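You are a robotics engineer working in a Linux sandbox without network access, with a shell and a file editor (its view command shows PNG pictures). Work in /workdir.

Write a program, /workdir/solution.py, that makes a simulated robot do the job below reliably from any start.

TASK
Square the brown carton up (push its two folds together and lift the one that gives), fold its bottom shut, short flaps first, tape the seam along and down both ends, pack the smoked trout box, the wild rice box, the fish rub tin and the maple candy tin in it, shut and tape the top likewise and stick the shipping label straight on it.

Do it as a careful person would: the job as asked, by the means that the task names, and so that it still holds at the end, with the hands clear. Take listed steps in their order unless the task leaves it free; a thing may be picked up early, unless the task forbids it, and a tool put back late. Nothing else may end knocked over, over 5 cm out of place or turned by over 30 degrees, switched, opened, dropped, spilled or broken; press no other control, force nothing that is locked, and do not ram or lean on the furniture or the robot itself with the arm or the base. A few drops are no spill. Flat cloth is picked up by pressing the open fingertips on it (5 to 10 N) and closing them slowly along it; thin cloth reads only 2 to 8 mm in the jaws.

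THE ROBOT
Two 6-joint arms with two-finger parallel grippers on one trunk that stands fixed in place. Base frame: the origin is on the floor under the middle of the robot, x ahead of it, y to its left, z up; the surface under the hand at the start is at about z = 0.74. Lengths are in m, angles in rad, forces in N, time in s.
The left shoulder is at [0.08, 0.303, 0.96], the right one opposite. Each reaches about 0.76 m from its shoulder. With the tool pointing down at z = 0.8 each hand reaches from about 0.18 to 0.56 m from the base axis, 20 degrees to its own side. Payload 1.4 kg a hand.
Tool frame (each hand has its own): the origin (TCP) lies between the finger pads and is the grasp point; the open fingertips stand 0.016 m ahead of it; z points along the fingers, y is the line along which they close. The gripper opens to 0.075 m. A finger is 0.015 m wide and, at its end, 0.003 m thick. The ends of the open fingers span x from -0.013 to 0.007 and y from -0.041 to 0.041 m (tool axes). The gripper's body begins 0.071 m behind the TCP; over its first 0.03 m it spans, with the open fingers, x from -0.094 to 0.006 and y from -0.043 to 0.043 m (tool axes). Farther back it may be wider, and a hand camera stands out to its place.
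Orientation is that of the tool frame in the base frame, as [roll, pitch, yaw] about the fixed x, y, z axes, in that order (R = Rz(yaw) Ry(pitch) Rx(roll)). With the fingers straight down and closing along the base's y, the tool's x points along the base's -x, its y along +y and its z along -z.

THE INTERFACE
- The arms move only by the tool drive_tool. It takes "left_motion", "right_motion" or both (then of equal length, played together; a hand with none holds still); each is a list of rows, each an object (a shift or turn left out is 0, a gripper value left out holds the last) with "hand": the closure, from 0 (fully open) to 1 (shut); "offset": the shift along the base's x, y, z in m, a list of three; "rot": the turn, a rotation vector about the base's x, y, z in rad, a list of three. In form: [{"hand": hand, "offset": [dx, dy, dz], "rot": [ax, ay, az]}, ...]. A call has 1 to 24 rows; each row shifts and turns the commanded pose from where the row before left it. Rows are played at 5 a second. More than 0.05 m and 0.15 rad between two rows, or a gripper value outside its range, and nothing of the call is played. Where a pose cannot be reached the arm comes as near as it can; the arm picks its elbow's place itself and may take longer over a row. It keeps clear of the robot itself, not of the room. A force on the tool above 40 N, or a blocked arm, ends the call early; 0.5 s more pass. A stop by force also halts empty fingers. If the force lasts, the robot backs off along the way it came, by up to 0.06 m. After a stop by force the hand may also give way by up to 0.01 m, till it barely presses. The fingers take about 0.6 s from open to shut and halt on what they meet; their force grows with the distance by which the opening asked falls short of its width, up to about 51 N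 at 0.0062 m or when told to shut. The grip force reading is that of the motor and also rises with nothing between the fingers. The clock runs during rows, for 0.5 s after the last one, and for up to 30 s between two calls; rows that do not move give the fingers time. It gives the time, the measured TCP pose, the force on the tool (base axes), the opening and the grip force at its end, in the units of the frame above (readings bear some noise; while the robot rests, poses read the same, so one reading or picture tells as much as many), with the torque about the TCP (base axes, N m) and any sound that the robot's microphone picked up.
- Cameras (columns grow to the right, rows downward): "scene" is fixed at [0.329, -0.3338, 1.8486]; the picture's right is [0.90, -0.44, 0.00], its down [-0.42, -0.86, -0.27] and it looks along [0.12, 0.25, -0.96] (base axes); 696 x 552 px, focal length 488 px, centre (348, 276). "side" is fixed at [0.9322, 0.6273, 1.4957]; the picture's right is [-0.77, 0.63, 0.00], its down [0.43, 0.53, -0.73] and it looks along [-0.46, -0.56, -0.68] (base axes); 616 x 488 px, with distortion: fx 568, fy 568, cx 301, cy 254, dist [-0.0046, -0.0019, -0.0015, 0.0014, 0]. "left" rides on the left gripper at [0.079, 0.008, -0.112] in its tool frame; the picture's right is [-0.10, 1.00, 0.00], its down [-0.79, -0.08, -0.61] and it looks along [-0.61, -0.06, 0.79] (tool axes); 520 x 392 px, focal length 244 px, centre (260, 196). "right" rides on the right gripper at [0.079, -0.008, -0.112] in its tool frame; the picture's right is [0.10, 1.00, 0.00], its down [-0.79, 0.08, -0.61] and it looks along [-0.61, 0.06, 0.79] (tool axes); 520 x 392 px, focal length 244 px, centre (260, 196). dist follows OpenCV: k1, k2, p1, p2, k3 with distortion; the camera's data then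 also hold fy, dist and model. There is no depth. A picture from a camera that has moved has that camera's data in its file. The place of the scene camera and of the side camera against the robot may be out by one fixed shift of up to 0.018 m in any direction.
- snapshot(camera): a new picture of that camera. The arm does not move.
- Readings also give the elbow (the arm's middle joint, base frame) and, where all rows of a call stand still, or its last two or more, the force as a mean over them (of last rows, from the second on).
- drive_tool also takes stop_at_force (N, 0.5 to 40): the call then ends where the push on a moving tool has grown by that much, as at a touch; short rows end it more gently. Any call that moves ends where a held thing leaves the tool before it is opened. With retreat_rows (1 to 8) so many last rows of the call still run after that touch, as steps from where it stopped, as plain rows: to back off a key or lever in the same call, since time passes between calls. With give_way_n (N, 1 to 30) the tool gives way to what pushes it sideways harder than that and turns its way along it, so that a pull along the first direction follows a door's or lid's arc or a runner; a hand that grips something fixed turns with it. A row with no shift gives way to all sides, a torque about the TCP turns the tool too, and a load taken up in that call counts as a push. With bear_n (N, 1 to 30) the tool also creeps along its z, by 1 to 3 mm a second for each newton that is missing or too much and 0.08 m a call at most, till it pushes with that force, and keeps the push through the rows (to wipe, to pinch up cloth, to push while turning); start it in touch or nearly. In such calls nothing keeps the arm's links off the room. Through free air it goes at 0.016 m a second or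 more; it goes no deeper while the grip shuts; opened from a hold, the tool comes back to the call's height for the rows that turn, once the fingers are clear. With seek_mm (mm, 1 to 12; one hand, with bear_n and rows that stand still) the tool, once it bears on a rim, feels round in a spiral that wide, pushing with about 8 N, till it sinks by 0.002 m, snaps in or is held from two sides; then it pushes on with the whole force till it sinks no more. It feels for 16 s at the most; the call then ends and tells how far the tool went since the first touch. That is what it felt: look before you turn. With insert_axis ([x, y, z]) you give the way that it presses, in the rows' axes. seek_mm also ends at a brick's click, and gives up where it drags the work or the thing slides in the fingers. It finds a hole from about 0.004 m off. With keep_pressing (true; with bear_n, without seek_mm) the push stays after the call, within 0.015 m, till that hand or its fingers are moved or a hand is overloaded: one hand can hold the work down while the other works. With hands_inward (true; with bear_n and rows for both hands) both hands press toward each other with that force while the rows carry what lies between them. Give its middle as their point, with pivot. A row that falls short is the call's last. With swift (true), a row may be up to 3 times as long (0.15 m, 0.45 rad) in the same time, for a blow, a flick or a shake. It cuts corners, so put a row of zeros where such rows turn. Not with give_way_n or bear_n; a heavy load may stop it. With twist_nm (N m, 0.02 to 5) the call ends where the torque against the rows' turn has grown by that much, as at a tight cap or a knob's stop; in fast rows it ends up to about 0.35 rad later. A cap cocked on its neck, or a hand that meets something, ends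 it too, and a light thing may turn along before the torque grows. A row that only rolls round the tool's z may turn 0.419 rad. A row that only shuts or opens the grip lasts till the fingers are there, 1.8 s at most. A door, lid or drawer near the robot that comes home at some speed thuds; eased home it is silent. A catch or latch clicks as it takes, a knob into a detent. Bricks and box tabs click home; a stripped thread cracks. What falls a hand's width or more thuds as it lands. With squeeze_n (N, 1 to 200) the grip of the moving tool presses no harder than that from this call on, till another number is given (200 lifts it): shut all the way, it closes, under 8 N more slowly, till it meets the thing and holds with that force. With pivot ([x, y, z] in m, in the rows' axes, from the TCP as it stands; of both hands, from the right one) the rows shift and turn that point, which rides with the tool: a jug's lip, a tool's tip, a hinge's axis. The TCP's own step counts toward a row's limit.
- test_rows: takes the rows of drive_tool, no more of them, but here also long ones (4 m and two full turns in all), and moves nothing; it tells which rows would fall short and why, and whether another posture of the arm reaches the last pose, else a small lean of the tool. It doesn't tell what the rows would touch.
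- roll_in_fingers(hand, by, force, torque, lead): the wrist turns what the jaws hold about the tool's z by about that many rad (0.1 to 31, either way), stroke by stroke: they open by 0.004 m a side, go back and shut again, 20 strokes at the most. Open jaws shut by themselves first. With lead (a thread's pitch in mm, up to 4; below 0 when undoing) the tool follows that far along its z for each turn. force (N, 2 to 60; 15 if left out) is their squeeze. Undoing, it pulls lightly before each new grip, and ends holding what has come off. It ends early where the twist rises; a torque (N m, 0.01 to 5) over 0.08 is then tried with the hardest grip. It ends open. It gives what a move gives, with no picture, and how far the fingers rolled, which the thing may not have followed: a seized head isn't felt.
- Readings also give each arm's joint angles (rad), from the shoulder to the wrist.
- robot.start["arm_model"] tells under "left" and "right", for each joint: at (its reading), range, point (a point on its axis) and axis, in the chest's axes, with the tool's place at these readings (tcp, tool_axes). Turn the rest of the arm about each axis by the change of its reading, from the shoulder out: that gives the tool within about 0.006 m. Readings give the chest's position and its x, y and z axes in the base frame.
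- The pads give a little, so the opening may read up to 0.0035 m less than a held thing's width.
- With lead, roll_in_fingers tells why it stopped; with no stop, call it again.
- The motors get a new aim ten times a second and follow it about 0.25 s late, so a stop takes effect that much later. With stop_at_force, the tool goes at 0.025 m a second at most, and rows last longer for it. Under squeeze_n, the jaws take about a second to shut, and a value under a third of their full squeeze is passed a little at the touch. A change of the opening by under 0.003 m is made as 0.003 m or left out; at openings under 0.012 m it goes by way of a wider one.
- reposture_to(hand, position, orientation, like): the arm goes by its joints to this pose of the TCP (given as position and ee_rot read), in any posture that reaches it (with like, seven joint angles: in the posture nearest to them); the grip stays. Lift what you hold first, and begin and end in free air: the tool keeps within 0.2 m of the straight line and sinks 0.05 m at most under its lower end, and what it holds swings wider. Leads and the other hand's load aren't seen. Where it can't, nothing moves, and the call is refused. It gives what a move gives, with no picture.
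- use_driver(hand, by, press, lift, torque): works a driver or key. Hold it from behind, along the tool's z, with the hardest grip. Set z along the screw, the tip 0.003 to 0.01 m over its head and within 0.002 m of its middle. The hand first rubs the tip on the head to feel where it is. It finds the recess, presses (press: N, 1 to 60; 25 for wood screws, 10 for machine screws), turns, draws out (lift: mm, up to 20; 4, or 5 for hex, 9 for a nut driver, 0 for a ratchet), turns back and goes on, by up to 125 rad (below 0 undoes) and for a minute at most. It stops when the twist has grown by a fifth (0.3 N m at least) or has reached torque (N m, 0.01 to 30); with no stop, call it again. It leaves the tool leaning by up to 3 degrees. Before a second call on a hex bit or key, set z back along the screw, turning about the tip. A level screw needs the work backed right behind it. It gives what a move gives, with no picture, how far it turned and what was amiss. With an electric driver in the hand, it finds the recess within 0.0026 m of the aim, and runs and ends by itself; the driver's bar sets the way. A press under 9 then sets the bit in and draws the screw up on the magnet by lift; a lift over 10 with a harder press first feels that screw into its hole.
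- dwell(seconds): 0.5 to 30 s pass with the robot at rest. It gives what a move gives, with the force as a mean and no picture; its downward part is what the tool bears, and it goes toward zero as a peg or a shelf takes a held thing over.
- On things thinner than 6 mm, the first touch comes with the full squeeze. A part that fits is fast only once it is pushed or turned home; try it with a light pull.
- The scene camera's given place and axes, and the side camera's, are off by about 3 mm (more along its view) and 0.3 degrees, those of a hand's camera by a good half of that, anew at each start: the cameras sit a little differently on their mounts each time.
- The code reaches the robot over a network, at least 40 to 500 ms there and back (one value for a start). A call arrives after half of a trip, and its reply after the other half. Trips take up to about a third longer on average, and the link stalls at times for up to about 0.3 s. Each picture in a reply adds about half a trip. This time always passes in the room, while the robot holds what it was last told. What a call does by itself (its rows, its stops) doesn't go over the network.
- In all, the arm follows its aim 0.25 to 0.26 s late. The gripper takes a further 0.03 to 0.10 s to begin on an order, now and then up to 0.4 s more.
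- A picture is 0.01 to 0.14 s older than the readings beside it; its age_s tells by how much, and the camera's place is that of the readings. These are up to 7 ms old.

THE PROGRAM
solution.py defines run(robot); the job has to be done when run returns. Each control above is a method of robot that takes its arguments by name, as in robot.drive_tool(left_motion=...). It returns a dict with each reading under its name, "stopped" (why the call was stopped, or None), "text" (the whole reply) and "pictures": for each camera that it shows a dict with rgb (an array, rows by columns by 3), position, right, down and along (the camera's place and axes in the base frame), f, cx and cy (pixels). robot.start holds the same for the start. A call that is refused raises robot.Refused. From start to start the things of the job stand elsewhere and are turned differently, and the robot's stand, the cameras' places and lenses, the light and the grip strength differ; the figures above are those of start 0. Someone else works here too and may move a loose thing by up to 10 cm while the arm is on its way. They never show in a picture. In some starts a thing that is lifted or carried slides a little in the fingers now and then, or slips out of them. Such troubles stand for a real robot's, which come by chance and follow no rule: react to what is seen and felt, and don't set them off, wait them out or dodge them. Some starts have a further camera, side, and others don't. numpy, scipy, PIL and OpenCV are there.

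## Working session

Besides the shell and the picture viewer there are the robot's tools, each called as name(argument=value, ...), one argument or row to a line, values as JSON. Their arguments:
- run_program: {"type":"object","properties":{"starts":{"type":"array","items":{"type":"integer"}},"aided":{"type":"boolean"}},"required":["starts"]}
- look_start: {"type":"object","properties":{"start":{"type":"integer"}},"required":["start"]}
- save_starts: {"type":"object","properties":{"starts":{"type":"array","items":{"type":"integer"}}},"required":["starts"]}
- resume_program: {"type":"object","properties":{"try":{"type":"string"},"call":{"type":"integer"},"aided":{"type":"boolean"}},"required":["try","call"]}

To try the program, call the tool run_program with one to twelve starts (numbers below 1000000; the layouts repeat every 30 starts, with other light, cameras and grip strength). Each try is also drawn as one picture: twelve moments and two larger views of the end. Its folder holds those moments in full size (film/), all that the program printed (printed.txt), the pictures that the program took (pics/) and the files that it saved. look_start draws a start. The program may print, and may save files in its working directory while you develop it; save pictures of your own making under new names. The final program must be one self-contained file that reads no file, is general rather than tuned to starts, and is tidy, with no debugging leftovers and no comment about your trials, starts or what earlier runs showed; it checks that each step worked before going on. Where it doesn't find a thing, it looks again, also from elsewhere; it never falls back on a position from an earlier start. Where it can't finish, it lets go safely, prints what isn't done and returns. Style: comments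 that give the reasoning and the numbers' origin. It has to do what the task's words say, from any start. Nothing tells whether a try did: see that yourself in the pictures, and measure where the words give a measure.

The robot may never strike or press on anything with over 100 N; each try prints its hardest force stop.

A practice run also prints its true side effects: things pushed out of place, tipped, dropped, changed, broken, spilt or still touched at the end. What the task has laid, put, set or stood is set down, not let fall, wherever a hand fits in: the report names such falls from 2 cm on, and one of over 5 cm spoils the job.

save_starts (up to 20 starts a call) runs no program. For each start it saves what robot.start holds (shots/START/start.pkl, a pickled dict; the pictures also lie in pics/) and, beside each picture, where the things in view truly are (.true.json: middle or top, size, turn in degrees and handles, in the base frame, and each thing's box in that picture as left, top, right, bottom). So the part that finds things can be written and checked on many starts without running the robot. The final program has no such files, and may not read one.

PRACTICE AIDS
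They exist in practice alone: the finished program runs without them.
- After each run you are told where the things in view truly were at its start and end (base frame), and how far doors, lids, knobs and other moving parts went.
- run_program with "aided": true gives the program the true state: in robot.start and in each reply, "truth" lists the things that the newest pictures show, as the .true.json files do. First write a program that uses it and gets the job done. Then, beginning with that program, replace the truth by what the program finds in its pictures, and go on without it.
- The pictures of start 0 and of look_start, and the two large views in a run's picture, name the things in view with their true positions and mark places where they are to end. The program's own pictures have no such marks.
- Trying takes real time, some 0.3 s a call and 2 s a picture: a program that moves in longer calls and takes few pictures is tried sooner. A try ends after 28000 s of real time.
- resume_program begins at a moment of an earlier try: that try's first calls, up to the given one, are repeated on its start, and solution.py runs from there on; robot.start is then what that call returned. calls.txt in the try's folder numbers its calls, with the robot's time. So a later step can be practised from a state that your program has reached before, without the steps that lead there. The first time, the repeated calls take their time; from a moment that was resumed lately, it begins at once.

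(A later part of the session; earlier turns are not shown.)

run_program(
  starts=[12,23,18,20,25,26,27,28,29,22,15,17],
  aided=true,
)

```text
start 12: the program ran to its end; ended at 596 s after 283 calls; force stops 0; side effects: none; picture: runs/099_start12/film.png
truly, at the start (base frame, m): brown carton middle [0.43, 0.05, 0.742], turned -90.0 degrees; smoked trout box middle [0.292, 0.349, 0.754], turned 48.0 degrees; brown carton inside top [0.385, 0.05, 0.823], turned -90.0 degrees; wild rice box middle [0.604, 0.256, 0.758], turned -47.0 degrees; fish rub tin middle [0.402, 0.338, 0.759], turned 66.0 degrees; maple candy tin middle [0.419, 0.21, 0.759], turned -169.0 degrees; shipping label middle [0.435, -0.48, 0.815], turned -90.0 degrees; brown carton back bottom flap middle [0.339, -0.11, 0.751], turned to 0.0 degrees (shut 90.0, open 0.0); brown carton right bottom flap middle [0.343, -0.14, 0.745], turned to -0.0 degrees (shut 90.0, open 0.0); brown carton front bottom flap middle [0.339, 0.05, 0.742], turned to 0.0 degrees (shut 90.0, open 0.0); brown carton left bottom flap middle [0.343, 0.08, 0.748], turned to 0.0 degrees (shut 90.0, open 0.0); brown carton back wall middle [0.43, -0.11, 0.751], turned to 178.0 degrees (shut 90.0, open 0.0); brown carton right wall middle [0.43, -0.14, 0.745], turned to 2.0 degrees (shut 90.0, open 0.0); brown carton left wall middle [0.43, 0.08, 0.748], turned to 2.0 degrees (shut 90.0, open 0.0); brown carton back top flap middle [0.521, -0.11, 0.751], turned to 0.0 degrees (shut 90.0, open 0.0); brown carton right top flap middle [0.517, -0.14, 0.745], turned to -0.0 degrees (shut 90.0, open 0.0)
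truly, at the end (base frame, m): brown carton middle [0.328, -0.002, 0.871], turned -112.0 degrees; smoked trout box middle [0.292, 0.349, 0.754], turned 48.0 degrees; brown carton inside top [0.404, -0.032, 0.916], turned -112.0 degrees; wild rice box middle [0.524, 0.357, 0.758], turned -2.0 degrees; fish rub tin middle [0.402, 0.338, 0.759], turned 66.0 degrees; maple candy tin middle [0.432, 0.429, 0.759], turned -169.0 degrees; shipping label middle [0.435, -0.48, 0.815], turned -90.0 degrees; brown carton back bottom flap middle [0.451, -0.056, 0.95], turned to 46.1 degrees (shut 90.0, open 0.0); brown carton left bottom flap middle [0.429, 0.032, 0.919], turned to 88.4 degrees (shut 90.0, open 0.0); brown carton front bottom flap middle [0.358, -0.014, 0.947], turned to 52.8 degrees (shut 90.0, open 0.0); brown carton left wall middle [0.445, 0.069, 0.871], turned to 88.5 degrees (shut 90.0, open 0.0); brown carton back wall middle [0.478, -0.067, 0.871], turned to 91.5 degrees (shut 90.0, open 0.0); brown carton right bottom flap middle [0.377, -0.101, 0.915], turned to 94.6 degrees (shut 90.0, open 0.0); brown carton right wall middle [0.361, -0.138, 0.871], turned to 88.5 degrees (shut 90.0, open 0.0); brown carton left top flap middle [0.445, 0.069, 0.784], turned to 0.0 degrees (shut 90.0, open 0.0); brown carton back top flap middle [0.478, -0.067, 0.78], turned to -0.5 degrees (shut 90.0, open 0.0)
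truly, parts that move: brown carton back bottom flap turns from 90 (shut) to 0 (open) degrees: 0 at the start, -18.3 to 90.6 on the way, 46.1 at the end; brown carton right bottom flap turns from 90 (shut) to 0 (open) degrees: -0 at the start, -0 to 156.3 on the way, 94.6 at the end; brown carton front bottom flap turns from 90 (shut) to 0 (open) degrees: 0 at the start, -0.1 to 90.3 on the way, 52.8 at the end; brown carton left bottom flap turns from 90 (shut) to 0 (open) degrees: 0 at the start, -5.1 to 125.8 on the way, 88.4 at the end; brown carton back wall turns from 90 (shut) to 0 (open) degrees: 178 at the start, 45 to 178 on the way, 91.5 at the end; brown carton right wall turns from 90 (shut) to 0 (open) degrees: 2 at the start, 2 to 135 on the way, 88.5 at the end; brown carton left wall turns from 90 (shut) to 0 (open) degrees: 2 at the start, 2 to 135 on the way, 88.5 at the end; brown carton back top flap turns from 90 (shut) to 0 (open) degrees: 0 at the start, -5 to 2.1 on the way, -0.5 at the end
The strip is cut short, because an arm stopped (stopped in row 6 (right hand): the arm was blocked; the commanded pose is now the measured one).
281 FAILED the long flaps did not lie flat @tape_bottom:1938 tape_seam:1924 hold_seam:1727

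start 23: the program ran to its end; ended at 1281 s after 687 calls; force stops 0; side effects: none; picture: runs/099_start23/film.png
truly, at the start (base frame, m): brown carton middle [0.488, 0.127, 0.742], turned -82.0 degrees; smoked trout box middle [0.529, 0.463, 0.754], turned 90.0 degrees; brown carton inside top [0.444, 0.121, 0.823], turned -82.0 degrees; wild rice box middle [0.359, 0.31, 0.758], turned -111.0 degrees; fish rub tin middle [0.364, 0.444, 0.759], turned 51.0 degrees; maple candy tin middle [0.599, 0.327, 0.759], turned -26.0 degrees; shipping label middle [0.354, -0.459, 0.815], turned -85.0 degrees; brown carton back bottom flap middle [0.42, -0.044, 0.751], turned to 0.0 degrees (shut 90.0, open 0.0); brown carton right bottom flap middle [0.428, -0.073, 0.745], turned to -0.0 degrees (shut 90.0, open 0.0); brown carton front bottom flap middle [0.398, 0.114, 0.742], turned to 0.0 degrees (shut 90.0, open 0.0); brown carton left bottom flap middle [0.397, 0.145, 0.748], turned to 0.0 degrees (shut 90.0, open 0.0); brown carton back wall middle [0.511, -0.031, 0.751], turned to 178.0 degrees (shut 90.0, open 0.0); brown carton right wall middle [0.515, -0.061, 0.745], turned to 2.0 degrees (shut 90.0, open 0.0); brown carton left wall middle [0.484, 0.157, 0.748], turned to 2.0 degrees (shut 90.0, open 0.0); blue tape gun middle [0.422, -0.255, 0.769], turned -23.0 degrees; brown carton left top flap middle [0.57, 0.169, 0.748], turned to 0.0 degrees (shut 90.0, open 0.0)
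truly, at the end (base frame, m): brown carton middle [0.526, -0.024, 0.792], turned -90.0 degrees; smoked trout box middle [0.443, -0.021, 0.757], turned 1.0 degrees; brown carton inside top [0.444, -0.024, 0.748], turned -90.0 degrees; fish rub tin middle [0.408, 0.045, 0.767], turned -39.0 degrees; maple candy tin middle [0.488, 0.05, 0.767], turned -116.0 degrees; shipping label middle [0.409, -0.029, 0.845], turned 0.0 degrees; label feeder middle [0.38, -0.457, 0.777], turned -85.0 degrees
truly, parts that move: brown carton back bottom flap turns from 90 (shut) to 0 (open) degrees: 0 at the start, -18.2 to 90.7 on the way, 90 at the end; brown carton right bottom flap turns from 90 (shut) to 0 (open) degrees: -0 at the start, -0 to 156 on the way, 90.7 at the end; brown carton front bottom flap turns from 90 (shut) to 0 (open) degrees: 0 at the start, -1.3 to 90.4 on the way, 90 at the end; brown carton left bottom flap turns from 90 (shut) to 0 (open) degrees: 0 at the start, -6.4 to 133.7 on the way, 89.7 at the end; brown carton back wall turns from 90 (shut) to 0 (open) degrees: 178 at the start, 45 to 178 on the way, 89.8 at the end; brown carton right wall turns from 90 (shut) to 0 (open) degrees: 2 at the start, 2 to 135 on the way, 90.2 at the end; brown carton left wall turns from 90 (shut) to 0 (open) degrees: 2 at the start, 2 to 135 on the way, 90.2 at the end; brown carton left top flap turns from 90 (shut) to 0 (open) degrees: 0 at the start, -5.2 to 125.7 on the way, 90 at the end
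The strip is cut short, because an arm stopped (stopped in row 6 (right hand): the arm was blocked; the commanded pose is now the measured one).
687 ok

start 18: the program ran to its end; ended at 1202 s after 653 calls; force stops 0; side effects: none; picture: runs/099_start18/film.png
truly, at the start (base frame, m): brown carton middle [0.497, -0.032, 0.742], turned -91.0 degrees; smoked trout box middle [0.296, 0.139, 0.754], turned -22.0 degrees; brown carton inside top [0.452, -0.031, 0.823], turned -91.0 degrees; wild rice box middle [0.43, 0.147, 0.758], turned -95.0 degrees; fish rub tin middle [0.504, 0.274, 0.759], turned -51.0 degrees; maple candy tin middle [0.534, 0.186, 0.759], turned -112.0 degrees; shipping label middle [0.367, -0.617, 0.815], turned -50.0 degrees; brown carton back bottom flap middle [0.402, -0.19, 0.751], turned to 0.0 degrees (shut 90.0, open 0.0); brown carton back wall middle [0.493, -0.192, 0.751], turned to 178.0 degrees (shut 90.0, open 0.0); brown carton front bottom flap middle [0.405, -0.03, 0.742], turned to 0.0 degrees (shut 90.0, open 0.0); brown carton left bottom flap middle [0.41, 0.0, 0.748], turned to 0.0 degrees (shut 90.0, open 0.0); brown carton left wall middle [0.497, -0.002, 0.748], turned to 2.0 degrees (shut 90.0, open 0.0); brown carton back top flap middle [0.584, -0.194, 0.751], turned to 0.0 degrees (shut 90.0, open 0.0); blue tape gun middle [0.452, -0.397, 0.769], turned 9.0 degrees; brown carton front top flap middle [0.588, -0.034, 0.742], turned to 0.0 degrees (shut 90.0, open 0.0); brown carton left top flap middle [0.585, -0.004, 0.748], turned to 0.0 degrees (shut 90.0, open 0.0)
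truly, at the end (base frame, m): brown carton middle [0.528, -0.107, 0.792], turned -87.0 degrees; smoked trout box middle [0.439, -0.111, 0.757], turned 3.0 degrees; brown carton inside top [0.446, -0.111, 0.748], turned -87.0 degrees; wild rice box middle [0.444, -0.107, 0.789], turned -175.0 degrees; fish rub tin middle [0.403, -0.051, 0.767], turned -139.0 degrees; maple candy tin middle [0.477, -0.04, 0.767], turned 161.0 degrees; shipping label middle [0.408, -0.121, 0.845], turned 4.0 degrees; label feeder middle [0.387, -0.6, 0.777], turned -50.0 degrees; blue tape gun middle [0.452, -0.396, 0.769], turned 8.0 degrees
truly, parts that move: brown carton back bottom flap turns from 90 (shut) to 0 (open) degrees: 0 at the start, -18.4 to 90.6 on the way, 90 at the end; brown carton back wall turns from 90 (shut) to 0 (open) degrees: 178 at the start, 45 to 178 on the way, 88.2 at the end; brown carton front bottom flap turns from 90 (shut) to 0 (open) degrees: 0 at the start, -1.5 to 90.4 on the way, 90 at the end; brown carton left bottom flap turns from 90 (shut) to 0 (open) degrees: 0 at the start, -5.4 to 126.6 on the way, 89.7 at the end; brown carton left wall turns from 90 (shut) to 0 (open) degrees: 2 at the start, 2 to 135 on the way, 91.8 at the end; brown carton back top flap turns from 90 (shut) to 0 (open) degrees: 0 at the start, -1.6 to 90.3 on the way, 90.3 at the end; brown carton front top flap turns from 90 (shut) to 0 (open) degrees: 0 at the start, -1.7 to 90.4 on the way, 90.2 at the end; brown carton left top flap turns from 90 (shut) to 0 (open) degrees: 0 at the start, -5 to 127.9 on the way, 90 at the end
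653 ok

start 20: the program ran to its end; ended at 1085 s after 590 calls; force stops 0; side effects: none; picture: runs/099_start20/film.png
truly, at the start (base frame, m): brown carton middle [0.41, 0.003, 0.742], turned -60.0 degrees; smoked trout box middle [0.336, 0.243, 0.754], turned -115.0 degrees; brown carton inside top [0.371, -0.019, 0.823], turned -60.0 degrees; wild rice box middle [0.387, 0.387, 0.758], turned -2.0 degrees; fish rub tin middle [0.524, 0.396, 0.759], turned 111.0 degrees; maple candy tin middle [0.441, 0.264, 0.759], turned 138.0 degrees; shipping label middle [0.352, -0.522, 0.815], turned -109.0 degrees; label feeder middle [0.377, -0.53, 0.777], turned -109.0 degrees; brown carton right bottom flap middle [0.429, -0.205, 0.745], turned to -0.0 degrees (shut 90.0, open 0.0); blue tape gun middle [0.532, -0.341, 0.769], turned -1.0 degrees; brown carton back bottom flap middle [0.41, -0.181, 0.751], turned to 0.0 degrees (shut 90.0, open 0.0); brown carton back wall middle [0.489, -0.136, 0.751], turned to 178.0 degrees (shut 90.0, open 0.0)
truly, at the end (base frame, m): brown carton middle [0.531, -0.103, 0.792], turned -86.0 degrees; smoked trout box middle [0.442, -0.107, 0.757], turned -173.0 degrees; brown carton inside top [0.449, -0.109, 0.748], turned -86.0 degrees; wild rice box middle [0.443, -0.106, 0.789], turned 6.0 degrees; fish rub tin middle [0.405, -0.048, 0.767], turned 27.0 degrees; maple candy tin middle [0.483, -0.041, 0.767], turned 51.0 degrees; shipping label middle [0.412, -0.121, 0.845], turned 3.0 degrees; label feeder middle [0.377, -0.53, 0.777], turned -109.0 degrees
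truly, parts that move: brown carton right bottom flap turns from 90 (shut) to 0 (open) degrees: -0 at the start, -0 to 156.3 on the way, 89.7 at the end; brown carton back bottom flap turns from 90 (shut) to 0 (open) degrees: 0 at the start, -19.2 to 90.6 on the way, 90 at the end; brown carton back wall turns from 90 (shut) to 0 (open) degrees: 178 at the start, 45 to 178 on the way, 88.2 at the end; brown carton left wall turns from 90 (shut) to 0 (open) degrees: 2 at the start, 2 to 135 on the way, 91.8 at the end; brown carton left top flap turns from 90 (shut) to 0 (open) degrees: 0 at the start, -5.3 to 124 on the way, 90 at the end; brown carton left bottom flap turns from 90 (shut) to 0 (open) degrees: 0 at the start, -4.6 to 129.6 on the way, 89.7 at the end; brown carton front top flap turns from 90 (shut) to 0 (open) degrees: 0 at the start, -1.3 to 90.4 on the way, 90.2 at the end; brown carton front bottom flap turns from 90 (shut) to 0 (open) degrees: 0 at the start, -1.2 to 90.3 on the way, 90 at the end
590 ok

start 25: the program ran to its end; ended at 1201 s after 655 calls; force stops 0; side effects: none; picture: runs/099_start25/film.png
truly, at the start (base frame, m): brown carton middle [0.43, 0.041, 0.742], turned -98.0 degrees; smoked trout box middle [0.357, 0.304, 0.754], turned -152.0 degrees; brown carton inside top [0.386, 0.047, 0.823], turned -98.0 degrees; wild rice box middle [0.361, 0.205, 0.758], turned 172.0 degrees; fish rub tin middle [0.504, 0.354, 0.759], turned 32.0 degrees; maple candy tin middle [0.616, 0.141, 0.759], turned 36.0 degrees; shipping label middle [0.417, -0.528, 0.815], turned -64.0 degrees; brown carton back bottom flap middle [0.318, -0.105, 0.751], turned to 0.0 degrees (shut 90.0, open 0.0); brown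 carton back wall middle [0.409, -0.117, 0.751], turned to 178.0 degrees (shut 90.0, open 0.0); brown carton front bottom flap middle [0.34, 0.053, 0.742], turned to 0.0 degrees (shut 90.0, open 0.0); brown carton back top flap middle [0.499, -0.13, 0.751], turned to 0.0 degrees (shut 90.0, open 0.0); brown carton left bottom flap middle [0.348, 0.083, 0.748], turned to 0.0 degrees (shut 90.0, open 0.0); brown carton left wall middle [0.434, 0.071, 0.748], turned to 2.0 degrees (shut 90.0, open 0.0); blue tape gun middle [0.406, -0.326, 0.769], turned -1.0 degrees; brown carton front top flap middle [0.521, 0.029, 0.742], turned to 0.0 degrees (shut 90.0, open 0.0); brown carton left top flap middle [0.521, 0.059, 0.748], turned to 0.0 degrees (shut 90.0, open 0.0)
truly, at the end (base frame, m): brown carton middle [0.532, -0.079, 0.792], turned -85.0 degrees; smoked trout box middle [0.442, -0.087, 0.757], turned -176.0 degrees; brown carton inside top [0.451, -0.085, 0.748], turned -85.0 degrees; wild rice box middle [0.442, -0.082, 0.789], turned -176.0 degrees; fish rub tin middle [0.408, -0.019, 0.767], turned -54.0 degrees; maple candy tin middle [0.485, -0.013, 0.767], turned -50.0 degrees; shipping label middle [0.415, -0.086, 0.845], turned 4.0 degrees; label feeder middle [0.441, -0.516, 0.777], turned -64.0 degrees; blue tape gun middle [0.405, -0.327, 0.769], turned -1.0 degrees
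truly, parts that move: brown carton back bottom flap turns from 90 (shut) to 0 (open) degrees: 0 at the start, -19 to 90.6 on the way, 90 at the end; brown carton back wall turns from 90 (shut) to 0 (open) degrees: 178 at the start, 45 to 178 on the way, 88.3 at the end; brown carton front bottom flap turns from 90 (shut) to 0 (open) degrees: 0 at the start, -1.4 to 90.3 on the way, 90 at the end; brown carton back top flap turns from 90 (shut) to 0 (open) degrees: 0 at the start, -1.7 to 90.3 on the way, 90.3 at the end; brown carton left bottom flap turns from 90 (shut) to 0 (open) degrees: 0 at the start, -6.1 to 130.9 on the way, 89.7 at the end; brown carton left wall turns from 90 (shut) to 0 (open) degrees: 2 at the start, 2 to 135 on the way, 91.7 at the end; brown carton front top flap turns from 90 (shut) to 0 (open) degrees: 0 at the start, -1.5 to 90.4 on the way, 90.2 at the end; brown carton left top flap turns from 90 (shut) to 0 (open) degrees: 0 at the start, -5 to 126 on the way, 90 at the end
655 ok

start 26: the program ran to its end; ended at 1147 s after 589 calls; force stops 0; side effects: none; picture: runs/099_start26/film.png
truly, at the start (base frame, m): brown carton middle [0.552, 0.157, 0.742], turned -94.0 degrees; smoked trout box middle [0.364, 0.412, 0.754], turned -110.0 degrees; brown carton inside top [0.508, 0.16, 0.823], turned -94.0 degrees; wild rice box middle [0.46, 0.48, 0.758], turned 105.0 degrees; fish rub tin middle [0.352, 0.271, 0.759], turned -113.0 degrees; maple candy tin middle [0.478, 0.33, 0.759], turned 50.0 degrees; shipping label middle [0.485, -0.38, 0.815], turned -90.0 degrees; brown carton back bottom flap middle [0.45, 0.004, 0.751], turned to 0.0 degrees (shut 90.0, open 0.0); brown carton left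 bottom flap middle [0.467, 0.193, 0.748], turned to 0.0 degrees (shut 90.0, open 0.0); brown carton right bottom flap middle [0.452, -0.026, 0.745], turned to -0.0 degrees (shut 90.0, open 0.0); brown carton front bottom flap middle [0.461, 0.163, 0.742], turned to 0.0 degrees (shut 90.0, open 0.0); brown carton left wall middle [0.554, 0.187, 0.748], turned to 2.0 degrees (shut 90.0, open 0.0); brown carton back wall middle [0.542, -0.002, 0.751], turned to 178.0 degrees (shut 90.0, open 0.0); blue tape gun middle [0.479, -0.22, 0.769], turned 0.0 degrees; brown carton left top flap middle [0.642, 0.181, 0.748], turned to 0.0 degrees (shut 90.0, open 0.0); brown carton front top flap middle [0.644, 0.151, 0.742], turned to 0.0 degrees (shut 90.0, open 0.0)
truly, at the end (base frame, m): brown carton middle [0.53, 0.027, 0.792], turned -85.0 degrees; smoked trout box middle [0.438, 0.022, 0.757], turned -173.0 degrees; brown carton inside top [0.448, 0.02, 0.748], turned -85.0 degrees; wild rice box middle [0.442, 0.017, 0.789], turned 5.0 degrees; fish rub tin middle [0.403, 0.083, 0.767], turned 162.0 degrees; maple candy tin middle [0.481, 0.09, 0.767], turned -35.0 degrees; shipping label middle [0.414, 0.021, 0.845], turned 4.0 degrees
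truly, parts that move: brown carton back bottom flap turns from 90 (shut) to 0 (open) degrees: 0 at the start, -19.6 to 90.6 on the way, 90 at the end; brown carton left bottom flap turns from 90 (shut) to 0 (open) degrees: 0 at the start, -5.3 to 130.3 on the way, 89.7 at the end; brown carton right bottom flap turns from 90 (shut) to 0 (open) degrees: -0 at the start, -0 to 156.1 on the way, 89.7 at the end; brown carton front bottom flap turns from 90 (shut) to 0 (open) degrees: 0 at the start, -1.3 to 90.3 on the way, 90 at the end; brown carton left wall turns from 90 (shut) to 0 (open) degrees: 2 at the start, 2 to 135 on the way, 91.8 at the end; brown carton back wall turns from 90 (shut) to 0 (open) degrees: 178 at the start, 45 to 178 on the way, 88.2 at the end; brown carton left top flap turns from 90 (shut) to 0 (open) degrees: 0 at the start, -5.6 to 126.6 on the way, 89.9 at the end; brown carton front top flap turns from 90 (shut) to 0 (open) degrees: 0 at the start, -1 to 90.4 on the way, 90.2 at the end
589 ok

start 27: the program ran to its end; ended at 1360 s after 641 calls; force stops 0; side effects: none; picture: runs/099_start27/film.png
truly, at the start (base frame, m): brown carton middle [0.422, 0.105, 0.742], turned -82.0 degrees; smoked trout box middle [0.448, 0.317, 0.754], turned -151.0 degrees; brown carton inside top [0.377, 0.099, 0.823], turned -82.0 degrees; wild rice box middle [0.68, 0.18, 0.758], turned -45.0 degrees; fish rub tin middle [0.624, 0.294, 0.759], turned 162.0 degrees; maple candy tin middle [0.485, 0.442, 0.759], turned -176.0 degrees; shipping label middle [0.515, -0.453, 0.815], turned -113.0 degrees; brown carton left bottom flap middle [0.331, 0.123, 0.748], turned to 0.0 degrees (shut 90.0, open 0.0); brown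 carton left wall middle [0.418, 0.135, 0.748], turned to 2.0 degrees (shut 90.0, open 0.0); brown carton back bottom flap middle [0.352, -0.066, 0.751], turned to 0.0 degrees (shut 90.0, open 0.0); brown carton front bottom flap middle [0.331, 0.093, 0.742], turned to 0.0 degrees (shut 90.0, open 0.0); brown carton right bottom flap middle [0.36, -0.095, 0.745], turned to -0.0 degrees (shut 90.0, open 0.0); brown carton left top flap middle [0.504, 0.147, 0.748], turned to 0.0 degrees (shut 90.0, open 0.0); brown carton back wall middle [0.443, -0.053, 0.751], turned to 178.0 degrees (shut 90.0, open 0.0); brown carton right wall middle [0.447, -0.084, 0.745], turned to 2.0 degrees (shut 90.0, open 0.0); brown carton front top flap middle [0.512, 0.117, 0.742], turned to 0.0 degrees (shut 90.0, open 0.0)
truly, at the end (base frame, m): brown carton middle [0.528, -0.014, 0.792], turned -86.0 degrees; smoked trout box middle [0.439, -0.016, 0.757], turned -175.0 degrees; brown carton inside top [0.446, -0.02, 0.748], turned -86.0 degrees; wild rice box middle [0.438, -0.015, 0.789], turned 6.0 degrees; fish rub tin middle [0.402, 0.048, 0.767], turned 76.0 degrees; maple candy tin middle [0.487, 0.057, 0.767], turned 98.0 degrees; shipping label middle [0.406, -0.017, 0.845], turned 4.0 degrees
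truly, parts that move: brown carton left bottom flap turns from 90 (shut) to 0 (open) degrees: 0 at the start, -5.6 to 132.5 on the way, 89.7 at the end; brown carton left wall turns from 90 (shut) to 0 (open) degrees: 2 at the start, 2 to 135 on the way, 91.8 at the end; brown carton back bottom flap turns from 90 (shut) to 0 (open) degrees: 0 at the start, -18.6 to 90.6 on the way, 90 at the end; brown carton front bottom flap turns from 90 (shut) to 0 (open) degrees: 0 at the start, -1.4 to 90.3 on the way, 90 at the end; brown carton right bottom flap turns from 90 (shut) to 0 (open) degrees: -0 at the start, -0 to 157.3 on the way, 91.8 at the end; brown carton left top flap turns from 90 (shut) to 0 (open) degrees: 0 at the start, -5.4 to 127.7 on the way, 90 at the end; brown carton back wall turns from 90 (shut) to 0 (open) degrees: 178 at the start, 45 to 178 on the way, 88.2 at the end; brown carton right wall turns from 90 (shut) to 0 (open) degrees: 2 at the start, 2 to 135 on the way, 91.8 at the end
641 ok

start 28: the program ran to its end; ended at 1325 s after 664 calls; force stops 0; side effects: none; picture: runs/099_start28/film.png
truly, at the start (base frame, m): brown carton middle [0.493, -0.05, 0.742], turned -88.0 degrees; smoked trout box middle [0.36, 0.162, 0.754], turned 65.0 degrees; brown carton inside top [0.448, -0.051, 0.823], turned -88.0 degrees; wild rice box middle [0.498, 0.265, 0.758], turned -148.0 degrees; fish rub tin middle [0.715, 0.164, 0.759], turned -100.0 degrees; maple candy tin middle [0.522, 0.136, 0.759], turned -13.0 degrees; shipping label middle [0.574, -0.583, 0.815], turned -114.0 degrees; brown carton back bottom flap middle [0.406, -0.213, 0.751], turned to 0.0 degrees (shut 90.0, open 0.0); brown carton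 front bottom flap middle [0.401, -0.053, 0.742], turned to 0.0 degrees (shut 90.0, open 0.0); brown carton back wall middle [0.497, -0.21, 0.751], turned to 178.0 degrees (shut 90.0, open 0.0); brown carton left bottom flap middle [0.405, -0.022, 0.748], turned to 0.0 degrees (shut 90.0, open 0.0); brown carton left wall middle [0.492, -0.02, 0.748], turned to 2.0 degrees (shut 90.0, open 0.0); blue tape gun middle [0.45, -0.386, 0.769], turned 0.0 degrees; brown carton back top flap middle [0.588, -0.208, 0.751], turned to 0.0 degrees (shut 90.0, open 0.0); brown carton front top flap middle [0.584, -0.048, 0.742], turned to 0.0 degrees (shut 90.0, open 0.0); brown carton left top flap middle [0.579, -0.018, 0.748], turned to 0.0 degrees (shut 90.0, open 0.0)
truly, at the end (base frame, m): brown carton middle [0.529, -0.102, 0.792], turned -86.0 degrees; smoked trout box middle [0.435, -0.105, 0.757], turned 4.0 degrees; brown carton inside top [0.447, -0.107, 0.748], turned -86.0 degrees; wild rice box middle [0.441, -0.104, 0.789], turned -175.0 degrees; fish rub tin middle [0.401, -0.041, 0.767], turned 142.0 degrees; maple candy tin middle [0.487, -0.033, 0.767], turned -142.0 degrees; shipping label middle [0.412, -0.107, 0.845], turned 3.0 degrees; blue tape gun middle [0.453, -0.384, 0.769], turned 1.0 degrees
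truly, parts that move: brown carton back bottom flap turns from 90 (shut) to 0 (open) degrees: 0 at the start, -19.1 to 90.4 on the way, 90 at the end; brown carton front bottom flap turns from 90 (shut) to 0 (open) degrees: 0 at the start, -0.2 to 90.3 on the way, 90 at the end; brown carton back wall turns from 90 (shut) to 0 (open) degrees: 178 at the start, 45 to 178 on the way, 88.1 at the end; brown carton left bottom flap turns from 90 (shut) to 0 (open) degrees: 0 at the start, -5 to 128.6 on the way, 89.7 at the end; brown carton left wall turns from 90 (shut) to 0 (open) degrees: 2 at the start, 2 to 135 on the way, 91.9 at the end; brown carton back top flap turns from 90 (shut) to 0 (open) degrees: 0 at the start, -1.9 to 90.3 on the way, 90.2 at the end; brown carton front top flap turns from 90 (shut) to 0 (open) degrees: 0 at the start, -1.4 to 90.4 on the way, 90.1 at the end; brown carton left top flap turns from 90 (shut) to 0 (open) degrees: 0 at the start, -4.6 to 123.5 on the way, 89.9 at the end
664 ok

start 29: the program ran to its end; ended at 533 s after 307 calls; force stops 0; side effects: none; picture: runs/099_start29/film.png
truly, at the start (base frame, m): brown carton middle [0.53, 0.15, 0.742], turned -90.0 degrees; smoked trout box middle [0.404, 0.457, 0.754], turned 76.0 degrees; brown carton inside top [0.485, 0.15, 0.823], turned -90.0 degrees; wild rice box middle [0.522, 0.451, 0.758], turned -52.0 degrees; fish rub tin middle [0.429, 0.322, 0.759], turned -78.0 degrees; maple candy tin middle [0.651, 0.448, 0.759], turned -158.0 degrees; shipping label middle [0.535, -0.38, 0.815], turned -90.0 degrees; brown carton back bottom flap middle [0.439, -0.01, 0.751], turned to 0.0 degrees (shut 90.0, open 0.0); brown carton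 right bottom flap middle [0.443, -0.04, 0.745], turned to -0.0 degrees (shut 90.0, open 0.0); brown carton left bottom flap middle [0.443, 0.18, 0.748], turned to 0.0 degrees (shut 90.0, open 0.0); brown carton front bottom flap middle [0.439, 0.15, 0.742], turned to 0.0 degrees (shut 90.0, open 0.0); brown carton left wall middle [0.53, 0.18, 0.748], turned to 2.0 degrees (shut 90.0, open 0.0); brown carton back wall middle [0.53, -0.01, 0.751], turned to 178.0 degrees (shut 90.0, open 0.0); brown carton left top flap middle [0.617, 0.18, 0.748], turned to 0.0 degrees (shut 90.0, open 0.0); blue tape gun middle [0.529, -0.22, 0.769], turned 0.0 degrees; brown carton front top flap middle [0.621, 0.15, 0.742], turned to 0.0 degrees (shut 90.0, open 0.0)
truly, at the end (base frame, m): brown carton middle [0.341, -0.009, 0.871], turned -106.0 degrees; smoked trout box middle [0.404, 0.457, 0.754], turned 76.0 degrees; brown carton inside top [0.42, -0.032, 0.916], turned -106.0 degrees; wild rice box middle [0.522, 0.451, 0.758], turned -52.0 degrees; fish rub tin middle [0.429, 0.322, 0.759], turned -78.0 degrees; maple candy tin middle [0.441, 0.58, 0.759], turned -161.0 degrees; shipping label middle [0.535, -0.38, 0.815], turned -90.0 degrees; blue tape gun middle [0.371, -0.391, 0.769], turned -69.0 degrees; brown carton left wall middle [0.451, 0.075, 0.871], turned to 89.3 degrees (shut 90.0, open 0.0); brown carton left bottom flap middle [0.439, 0.036, 0.92], turned to 87.8 degrees (shut 90.0, open 0.0)
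truly, parts that move: brown carton back bottom flap turns from 90 (shut) to 0 (open) degrees: 0 at the start, -18 to 90.4 on the way, 53.2 at the end; brown carton right bottom flap turns from 90 (shut) to 0 (open) degrees: -0 at the start, -0.3 to 154.5 on the way, 94 at the end; brown carton left bottom flap turns from 90 (shut) to 0 (open) degrees: 0 at the start, -5.3 to 126.2 on the way, 87.8 at the end; brown carton front bottom flap turns from 90 (shut) to 0 (open) degrees: 0 at the start, -1.1 to 90.3 on the way, 53 at the end; brown carton left wall turns from 90 (shut) to 0 (open) degrees: 2 at the start, 2 to 135 on the way, 89.3 at the end; brown carton back wall turns from 90 (shut) to 0 (open) degrees: 178 at the start, 45 to 178 on the way, 90.7 at the end; brown carton left top flap turns from 90 (shut) to 0 (open) degrees: 0 at the start, 0 to 0 on the way, -0 at the end; brown carton front top flap turns from 90 (shut) to 0 (open) degrees: 0 at the start, -0.7 to 0.6 on the way, -0.1 at the end
305 FAILED the tape gun could not be laid in its place @tape_bottom:1938 tape_seam:1924 use_gun:1882 lay_tape:1834 fetch_gun:1793 take_gun:1177 move_gun:1233

start 22: the program ran to its end; ended at 1173 s after 609 calls; force stops 0; side effects: none; picture: runs/099_start22/film.png
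truly, at the start (base frame, m): brown carton middle [0.485, 0.127, 0.742], turned -174.0 degrees; smoked trout box middle [0.249, 0.428, 0.754], turned -83.0 degrees; brown carton inside top [0.481, 0.171, 0.823], turned -174.0 degrees; wild rice box middle [0.355, 0.496, 0.758], turned 67.0 degrees; fish rub tin middle [0.476, 0.517, 0.759], turned -122.0 degrees; maple candy tin middle [0.531, 0.379, 0.759], turned -150.0 degrees; shipping label middle [0.385, -0.38, 0.815], turned -90.0 degrees; brown carton right top flap middle [0.305, 0.02, 0.745], turned to -0.0 degrees (shut 90.0, open 0.0); brown carton back top flap middle [0.336, 0.02, 0.751], turned to 0.0 degrees (shut 90.0, open 0.0); brown carton right wall middle [0.296, 0.107, 0.745], turned to 2.0 degrees (shut 90.0, open 0.0); brown carton back wall middle [0.326, 0.11, 0.751], turned to 178.0 degrees (shut 90.0, open 0.0); brown carton back bottom flap middle [0.317, 0.201, 0.751], turned to 0.0 degrees (shut 90.0, open 0.0); brown carton right bottom flap middle [0.287, 0.194, 0.745], turned to -0.0 degrees (shut 90.0, open 0.0); brown carton front bottom flap middle [0.476, 0.218, 0.742], turned to 0.0 degrees (shut 90.0, open 0.0); brown carton front top flap middle [0.495, 0.036, 0.742], turned to 0.0 degrees (shut 90.0, open 0.0); brown carton left bottom flap middle [0.506, 0.217, 0.748], turned to 0.0 degrees (shut 90.0, open 0.0)
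truly, at the end (base frame, m): brown carton middle [0.527, 0.023, 0.792], turned -87.0 degrees; smoked trout box middle [0.433, 0.022, 0.757], turned -177.0 degrees; brown carton inside top [0.445, 0.019, 0.748], turned -87.0 degrees; wild rice box middle [0.436, 0.024, 0.789], turned 3.0 degrees; fish rub tin middle [0.402, 0.09, 0.767], turned 150.0 degrees; maple candy tin middle [0.482, 0.096, 0.767], turned 124.0 degrees; shipping label middle [0.406, 0.019, 0.846], turned 3.0 degrees; label feeder middle [0.411, -0.38, 0.777], turned -90.0 degrees
truly, parts that move: brown carton right top flap turns from 90 (shut) to 0 (open) degrees: -0 at the start, -0.1 to 155.2 on the way, 94.4 at the end; brown carton back top flap turns from 90 (shut) to 0 (open) degrees: 0 at the start, -3 to 90.3 on the way, 89.4 at the end; brown carton right wall turns from 90 (shut) to 0 (open) degrees: 2 at the start, 2 to 92.3 on the way, 91.8 at the end; brown carton back wall turns from 90 (shut) to 0 (open) degrees: 178 at the start, 45 to 178 on the way, 88.2 at the end; brown carton back bottom flap turns from 90 (shut) to 0 (open) degrees: 0 at the start, -19.7 to 90.7 on the way, 90 at the end; brown carton right bottom flap turns from 90 (shut) to 0 (open) degrees: -0 at the start, -0 to 154.8 on the way, 90.6 at the end; brown carton front bottom flap turns from 90 (shut) to 0 (open) degrees: 0 at the start, -1.5 to 90.3 on the way, 90 at the end; brown carton front top flap turns from 90 (shut) to 0 (open) degrees: 0 at the start, -0.3 to 90.4 on the way, 90.1 at the end
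609 ok

start 15: the program ran to its end; ended at 1347 s after 599 calls; force stops 0; side effects: none; picture: runs/099_start15/film.png
truly, at the start (base frame, m): smoked trout box middle [0.298, 0.294, 0.754], turned 163.0 degrees; brown carton inside top [0.476, 0.157, 0.823], turned -77.0 degrees; wild rice box middle [0.45, 0.396, 0.758], turned -53.0 degrees; fish rub tin middle [0.434, 0.513, 0.759], turned -20.0 degrees; maple candy tin middle [0.578, 0.346, 0.759], turned 176.0 degrees; shipping label middle [0.572, -0.449, 0.815], turned -114.0 degrees; brown carton back bottom flap middle [0.468, -0.009, 0.751], turned to 0.0 degrees (shut 90.0, open 0.0); brown carton right bottom flap middle [0.478, -0.037, 0.745], turned to -0.0 degrees (shut 90.0, open 0.0); brown carton front bottom flap middle [0.431, 0.146, 0.742], turned to 0.0 degrees (shut 90.0, open 0.0); brown carton left bottom flap middle [0.427, 0.177, 0.748], turned to 0.0 degrees (shut 90.0, open 0.0); brown carton back wall middle [0.557, 0.012, 0.751], turned to 178.0 degrees (shut 90.0, open 0.0); brown carton right wall middle [0.564, -0.017, 0.745], turned to 2.0 degrees (shut 90.0, open 0.0); brown carton left wall middle [0.512, 0.197, 0.748], turned to 2.0 degrees (shut 90.0, open 0.0); blue tape gun middle [0.474, -0.266, 0.769], turned 10.0 degrees; brown carton back top flap middle [0.645, 0.033, 0.751], turned to 0.0 degrees (shut 90.0, open 0.0); brown carton right top flap middle [0.649, 0.003, 0.745], turned to -0.0 degrees (shut 90.0, open 0.0)
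truly, at the end (base frame, m): brown carton middle [0.529, -0.009, 0.792], turned -84.0 degrees; smoked trout box middle [0.445, -0.019, 0.757], turned -176.0 degrees; brown carton inside top [0.448, -0.017, 0.748], turned -84.0 degrees; wild rice box middle [0.448, -0.017, 0.789], turned -174.0 degrees; fish rub tin middle [0.404, 0.044, 0.767], turned -104.0 degrees; maple candy tin middle [0.485, 0.054, 0.767], turned 170.0 degrees; shipping label middle [0.41, -0.017, 0.845], turned 5.0 degrees
truly, parts that move: brown carton back bottom flap turns from 90 (shut) to 0 (open) degrees: 0 at the start, -19.3 to 90.6 on the way, 90 at the end; brown carton right bottom flap turns from 90 (shut) to 0 (open) degrees: -0 at the start, -0.3 to 155.4 on the way, 89.9 at the end; brown carton front bottom flap turns from 90 (shut) to 0 (open) degrees: 0 at the start, -0.2 to 90.3 on the way, 90 at the end; brown carton left bottom flap turns from 90 (shut) to 0 (open) degrees: 0 at the start, -5.4 to 126.7 on the way, 89.7 at the end; brown carton back wall turns from 90 (shut) to 0 (open) degrees: 178 at the start, 45 to 178 on the way, 88.1 at the end; brown carton right wall turns from 90 (shut) to 0 (open) degrees: 2 at the start, 2 to 135 on the way, 91.9 at the end; brown carton left wall turns from 90 (shut) to 0 (open) degrees: 2 at the start, 2 to 135 on the way, 91.9 at the end; brown carton back top flap turns from 90 (shut) to 0 (open) degrees: 0 at the start, -1.7 to 90.3 on the way, 90.3 at the end
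599 ok

start 17: the program ran to its end; ended at 1135 s after 612 calls; force stops 0; side effects: none; picture: runs/099_start17/film.png
truly, at the start (base frame, m): brown carton middle [0.48, 0.0, 0.742], turned -90.0 degrees; smoked trout box middle [0.364, 0.272, 0.754], turned -78.0 degrees; brown carton inside top [0.435, 0.0, 0.823], turned -90.0 degrees; wild rice box middle [0.477, 0.293, 0.758], turned 51.0 degrees; fish rub tin middle [0.635, 0.278, 0.759], turned 116.0 degrees; maple candy tin middle [0.61, 0.19, 0.759], turned 130.0 degrees; shipping label middle [0.485, -0.53, 0.815], turned -90.0 degrees; brown carton back bottom flap middle [0.389, -0.16, 0.751], turned to 0.0 degrees (shut 90.0, open 0.0); brown carton right bottom flap middle [0.393, -0.19, 0.745], turned to -0.0 degrees (shut 90.0, open 0.0); brown carton front bottom flap middle [0.389, 0.0, 0.742], turned to 0.0 degrees (shut 90.0, open 0.0); brown carton left bottom flap middle [0.393, 0.03, 0.748], turned to 0.0 degrees (shut 90.0, open 0.0); brown carton back wall middle [0.48, -0.16, 0.751], turned to 178.0 degrees (shut 90.0, open 0.0); brown carton right wall middle [0.48, -0.19, 0.745], turned to 2.0 degrees (shut 90.0, open 0.0); brown carton left wall middle [0.48, 0.03, 0.748], turned to 2.0 degrees (shut 90.0, open 0.0); brown carton back top flap middle [0.571, -0.16, 0.751], turned to 0.0 degrees (shut 90.0, open 0.0); brown carton right top flap middle [0.568, -0.19, 0.745], turned to -0.0 degrees (shut 90.0, open 0.0)
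truly, at the end (base frame, m): brown carton middle [0.555, 0.227, 0.792], turned -95.0 degrees; smoked trout box middle [0.465, 0.237, 0.757], turned 176.0 degrees; brown carton inside top [0.474, 0.235, 0.748], turned -95.0 degrees; wild rice box middle [0.466, 0.239, 0.789], turned -4.0 degrees; maple candy tin middle [0.517, 0.3, 0.767], turned 51.0 degrees; shipping label middle [0.485, -0.53, 0.815], turned -90.0 degrees; blue tape gun middle [0.326, -0.446, 0.786], turned -70.0 degrees; label feeder middle [0.511, -0.53, 0.777], turned -90.0 degrees; brown carton back top flap middle [0.425, 0.244, 0.867], turned to 53.1 degrees (shut 90.0, open 0.0); brown carton left top flap middle [0.479, 0.308, 0.84], turned to 88.7 degrees (shut 90.0, open 0.0); brown carton left wall middle [0.484, 0.349, 0.792], turned to 91.8 degrees (shut 90.0, open 0.0)
truly, parts that move: brown carton back bottom flap turns from 90 (shut) to 0 (open) degrees: 0 at the start, -18.3 to 90.7 on the way, 90 at the end; brown carton right bottom flap turns from 90 (shut) to 0 (open) degrees: -0 at the start, -0 to 155 on the way, 90.6 at the end; brown carton front bottom flap turns from 90 (shut) to 0 (open) degrees: 0 at the start, -1.2 to 90.3 on the way, 90 at the end; brown carton left bottom flap turns from 90 (shut) to 0 (open) degrees: 0 at the start, -6 to 132.1 on the way, 89.7 at the end; brown carton back wall turns from 90 (shut) to 0 (open) degrees: 178 at the start, 45 to 178 on the way, 88.2 at the end; brown carton right wall turns from 90 (shut) to 0 (open) degrees: 2 at the start, 2 to 135 on the way, 91.8 at the end; brown carton left wall turns from 90 (shut) to 0 (open) degrees: 2 at the start, 2 to 135 on the way, 91.8 at the end; brown carton back top flap turns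 from 90 (shut) to 0 (open) degrees: 0 at the start, -3.1 to 90.3 on the way, 53.1 at the end
610 FAILED the shut carton is not to be seen @tape_top:1946 tape_seam:1926 see_shut:1536
```

```bash
cd /workdir && ./lg 099_12 232 283 | cut -c1-175 | grep -v "spot_\|share" | head -70
```

```text
232 lay_tape:1835 R[0,-2,-13 r3 w21.7] c 446,-108,871 h-2.8 t90 w92 B[90 95 90 90] G 434,-310,1098 y95 t90 
233 lay_tape:1837 R[0,-2,-11 r2 w21.7] c 446,-108,871 h-2.8 t90 w92 B[90 95 90 90] G 451,-303,1094 y127 t87 
235 lay_tape:1839 R[0,-1,-5 r1 w21.7] c 446,-108,871 h-2.8 t90 w92 B[90 95 90 90] G 450,-279,1101 y118 t88 
236 lay_tape:1843 R[0,0,-4 r1 w21.7] c 446,-108,871 h-2.8 t90 w92 B[90 95 90 90] G 449,-279,1102 y115 t88 
237 lay_tape:1844 L[0,0,0 r0 w57.3] R[0,0,0 r0 w21.7] c 448,-110,871 h-2.8 t90 w92 B[90 95 83 83] G 450,-282,1072 y171 t82 
238 lay_tape:1854 L[-3,4,-11 r2] B[88 95 53 53] G 450,-279,1071 y162 t82 
239 use_gun:1885 R[-1,7,-10 r3 w21.7] B[88 95 53 53] G 450,-275,1062 y165 t81 
240 use_gun:1891 R[-1,7,-11 r4 w21.7] B[- 95 53 53] G 431,-338,1117 y-92 t89 
242 set_down:1214 R[-1,6,2 r2 w21.7] B[- 95 53 -] G 262,-258,801 y-81 t1 
245 set_down:1216 R[-2,0,2 r2 w21.7] B[- 95 53 -] G 261,-265,769 y-81 t0 
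246 set_down:1217 R[-2,0,2 r2 w21.7] 
247 set_down:1217 R[-2,1,2 r2 w54.9] 
248 set_down:1218 R[-1,5,2 r2 w54.9] B[- 95 53 53] G 261,-265,769 y-81 t0 
250 tape_seam:1925 L[-3,2,-11 r2] R[0,10,0 r3 w54.9] G 261,-265,769 y-81 t0 
251 = fit_carton (418,-51 h-22.6 () 0.921) T 
252 = contrast 3 5 5 3 7 165 104 79 23 10 10 9 6
254 is_taped:1913 L[0,4,1 r1 w75.0] R[1,-1,1 r1 w74.7] c 416,-50,871 h-22.6 t90 w89 B[88 95 53 53] 
255 = contrast 3 2 4 1
256 = contrast 44 26 6 5
257 is_taped:1917 L[3,3,-1 r0 w75.0] R[-1,-1,-1 r1 w74.7] 
257 = is_taped False 
258 tape_seam:1929 L[2,2,0 r1] B[88 95 53 53] G 261,-265,769 y-81 t0 
260 see_while_held:1614 R[-2,-1,1 r1 w74.7] B[88 - - -] 
261 = fit_carton (419,-49 h-22.4 (56.7 57 95.9 91.9 -1) 0.959) T B[88 - - -]
262 hold_seam:1719 L[31,-15,8 r14 w58.3] c 416,-50,871 h-22.6 t90 w89 B[88 95 53 53] 
265 hold_seam:1721 L[11,-4,11 r4 w57.3] D96 c 403,-44,871 h-21.8 t90 w89 B[88 95 55 72] T[0 - - -5] 
266 = fit_carton (406,-45 h-20.9 () 0.582) T c 403,-44,871 h-21.8 t90 w89 B[88 95 55 72] T[0 - - -5]
267 hold_seam:1726 L[22,-14,-15 r18 w58.3] c 410,-46,871 h-22.3 t90 w89 B[88 95 53 47] 
268 = fit_carton (413,-45 h-21.8 (55.9 51.3 96.6 95 -1.5) 0.484) T c 410,-46,871 h-22.3 t90 w89 B[88 95 53 47]
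269 hold_seam:1719 L[30,-17,4 r12 w58.3] 
272 hold_seam:1721 L[4,3,10 r2 w57.3] D93 c 398,-39,871 h-20.5 t90 w89 B[89 95 56 77] T[0 - - -5] 
273 = fit_carton (401,-40 h-19.9 () 0.59) T c 398,-39,871 h-20.5 t90 w89 B[89 95 56 77] T[0 - - -5]
274 hold_seam:1726 L[26,-12,-12 r17 w58.3] c 410,-43,871 h-22.9 t90 w89 B[88 95 53 46] 
275 = fit_carton (413,-42 h-22.6 (56.2 50.2 96.2 95 -1.5) 0.48) T c 410,-43,871 h-22.9 t90 w89 B[88 95 53 46]
276 hold_seam:1719 L[44,-21,9 r14 w58.3] 
279 hold_seam:1721 L[0,4,7 r2 w56.7] D83 c 387,-31,871 h-17.4 t90 w89 B[90 95 57 90] T[0 - - -3] 
280 = fit_carton (391,-31 h-17.3 () 0.599) T c 387,-31,871 h-17.4 t90 w89 B[90 95 57 90] T[0 - - -3]
281 hold_seam:1726 L[37,-19,-4 r20 w58.3] c 403,-34,871 h-22.1 t90 w88 B[88 95 53 46] 
== 281 FAILED the long flaps did not lie flat @tape_bottom:1938 tape_seam:1924 hold_seam:1727
```

```bash
cd /workdir && ./lg 099_17 556 612 | cut -c1-175 | grep -v "share" | head -80
```

```text
556 lay_tape:1844 L[-5,0,7 r1 w57.0] D95 R[5,11,50 r11 w22.2] T[90 94 90 90] G 475,-260,988 y-41 t91 heard: rip
557 lay_tape:1845 L[-3,1,9 r1 w57.0] D94 R[6,2,47 r10 w21.8] T[90 94 90 90] G 475,-267,986 y73 t90 
558 lay_tape:1843 R[5,2,35 r8 w21.8] T[90 94 90 90] G 472,-268,987 y153 t88 
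559 lay_tape:1844 L[-5,0,7 r1 w57.0] D94 R[4,13,37 r8 w22.4] T[90 94 90 90] G 472,-258,988 y-142 t88 
560 lay_tape:1845 L[-3,0,9 r1 w57.0] D95 R[5,4,34 r7 w21.8] T[90 94 90 90] G 472,-267,987 y166 t87 
561 lay_tape:1843 R[2,1,22 r5 w21.8] T[90 94 90 90] G 468,-268,986 y172 t85 
562 lay_tape:1844 L[-5,0,8 r1 w57.0] D95 R[2,15,25 r6 w22.4] T[90 94 90 90] G 468,-256,988 y-156 t85 
563 lay_tape:1845 L[-3,0,9 r1 w57.0] D95 R[3,3,22 r5 w22.0] T[90 94 90 90] G 468,-265,987 y178 t85 
564 lay_tape:1843 R[-1,3,9 r3 w21.8] T[90 94 90 90] G 464,-267,986 y177 t83 
565 lay_tape:1844 L[-5,0,8 r1 w57.0] D95 R[-1,17,11 r5 w22.7] T[90 94 90 90] G 463,-255,987 y-161 t82 
566 lay_tape:1845 L[-3,0,9 r1 w57.0] D95 R[0,3,9 r2 w22.0] T[90 94 90 90] G 463,-265,986 y-180 t82 
567 lay_tape:1843 R[-3,4,-3 r1 w21.8] T[90 94 90 90] G 459,-266,985 y180 t80 
568 lay_tape:1844 L[-5,0,8 r1 w57.0] D95 R[-4,18,-1 r4 w22.9] T[90 94 90 90] G 458,-254,986 y-163 t79 
569 lay_tape:1845 L[-3,0,9 r1 w57.0] D95 R[-3,4,-3 r2 w22.0] T[90 94 90 90] G 459,-265,985 y-179 t79 
570 lay_tape:1847 R[-3,5,2 r1 w21.8] T[90 94 90 90] G 458,-246,1004 y-152 t80 
571 lay_tape:1848 R[-4,2,-5 r1 w21.8] T[90 94 90 90] G 453,-225,1018 y-133 t79 
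572 lay_tape:1849 R[-3,-6,-5 r2 w21.8] T[90 94 90 90] G 451,-198,1016 y-122 t79 
573 lay_tape:1851 R[-10,-5,-34 r7 w21.8] T[90 94 90 90] G 441,-199,978 y-131 t73 heard: snap
574 lay_tape:1851 R[-10,-21,-38 r10 w21.8] T[90 94 90 90] G 439,-192,974 y-130 t72 
575 lay_tape:1851 R[-9,-34,-45 r15 w22.0] T[90 94 90 90] G 437,-179,969 y-125 t73 
577 lay_tape:1854 L[0,0,0 r0] T[89 94 53 63] G 436,-162,970 y-125 t73 
578 lay_tape:1856 R[-8,-8,-38 r6 w21.8] c 458,35,792 h2.3 t-1 w92 T[89 94 53 64] G 434,-33,964 y-112 t77 
579 lay_tape:1857 R[-3,-6,-16 r6 w21.8] c 468,132,792 h1.8 t-1 w92 T[89 94 53 63] G 433,89,953 y-102 t83 
580 lay_tape:1858 R[-4,0,11 r4 w21.8] c 468,132,792 h1.8 t-1 w92 T[89 94 53 58] G 430,134,966 y-98 t87 
581 lay_tape:1860 R[-4,-6,14 r4 w21.8] T[89 94 53 60] G 427,169,935 y-100 t89 
582 = gun_seat None T h 34,-2,-5 tilt 9.8
583 lay_tape:1862 R[-3,-2,26 r2 w21.8] T[90 94 53 83] G 428,173,908 y-99 t90 
584 lay_tape:1863 L[2,-1,4 r1] c 468,132,792 h1.8 t-1 w92 T[90 94 53 83] G 429,173,908 y-99 t90 
587 lay_tape:1866 L[-24,7,-33 r6] c 470,138,792 h1.8 t-1 w92 T[90 94 53 90] G 425,186,908 y-96 t90 
588 lay_tape:1867 R[-10,18,24 r4 w22.0] c 470,138,792 h1.8 t-1 w92 T[90 94 53 90] G 421,186,906 y-94 t90 
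589 lay_tape:1868 R[-3,12,21 r3 w21.8] c 470,138,792 h1.8 t-1 w92 T[90 94 53 90] G 427,177,904 y-96 t90 
590 lay_tape:1869 R[-2,15,38 r5 w21.8] c 470,138,792 h1.8 t-1 w92 T[90 94 53 90] G 428,179,891 y-96 t91 
591 lay_tape:1870 R[-1,11,37 r5 w21.8] c 470,139,792 h1.8 t-1 w92 T[90 94 53 90] G 430,180,890 y-97 t91 
593 lay_tape:1872 L[0,0,0 r1] T[90 94 53 90] G 430,180,889 y-97 t91 
594 lay_tape:1875 R[0,3,35 r4 w21.8] c 470,139,792 h1.8 t-1 w92 T[90 94 53 90] G 431,149,929 y-99 t87 
595 lay_tape:1875 R[5,-16,24 r6 w21.8] c 470,139,792 h1.8 t-1 w92 T[89 94 53 79] G 440,86,954 y-108 t82 
596 lay_tape:1875 R[2,-13,25 r4 w21.8] c 472,188,792 h-1.8 t-1 w92 T[89 94 53 70] G 434,129,956 y-108 t82 
597 lay_tape:1875 R[1,-13,26 r4 w21.8] c 474,238,792 h-5.1 t-1 w92 T[89 94 53 69] G 430,180,957 y-108 t82 
599 use_gun:1891 R[-4,2,1 r1 w21.8] T[89 94 53 53] G 454,-384,1050 y-106 t82 
601 set_down:1214 R[8,-10,11 r5 w21.8] T[89 94 53 53] G 321,-374,812 y-66 t17 
604 set_down:1216 R[11,-12,8 r5 w21.8] T[89 94 53 53] G 324,-372,787 y-66 t19 
605 set_down:1217 R[5,-3,1 r2 w21.6] T[89 94 53 53] G 317,-362,779 y-65 t20 
606 set_down:1217 R[-8,3,-4 r2 w54.8] T[89 94 53 53] G 292,-361,758 y-71 t95 
607 set_down:1218 R[-5,2,-1 r0 w54.8] T[89 94 53 53] G 295,-361,758 y-70 t90 
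609 tape_seam:1925 L[0,-1,2 r0] R[-3,3,-1 r1 w54.8] T[89 - - 53] G 295,-361,758 y-70 t90 
610 = fit_carton (241,-414 h24.3 () 0.0134) T T[89 - - 53]
== 610 FAILED the shut carton is not to be seen @tape_top:1946 tape_seam:1926 see_shut:1536
```

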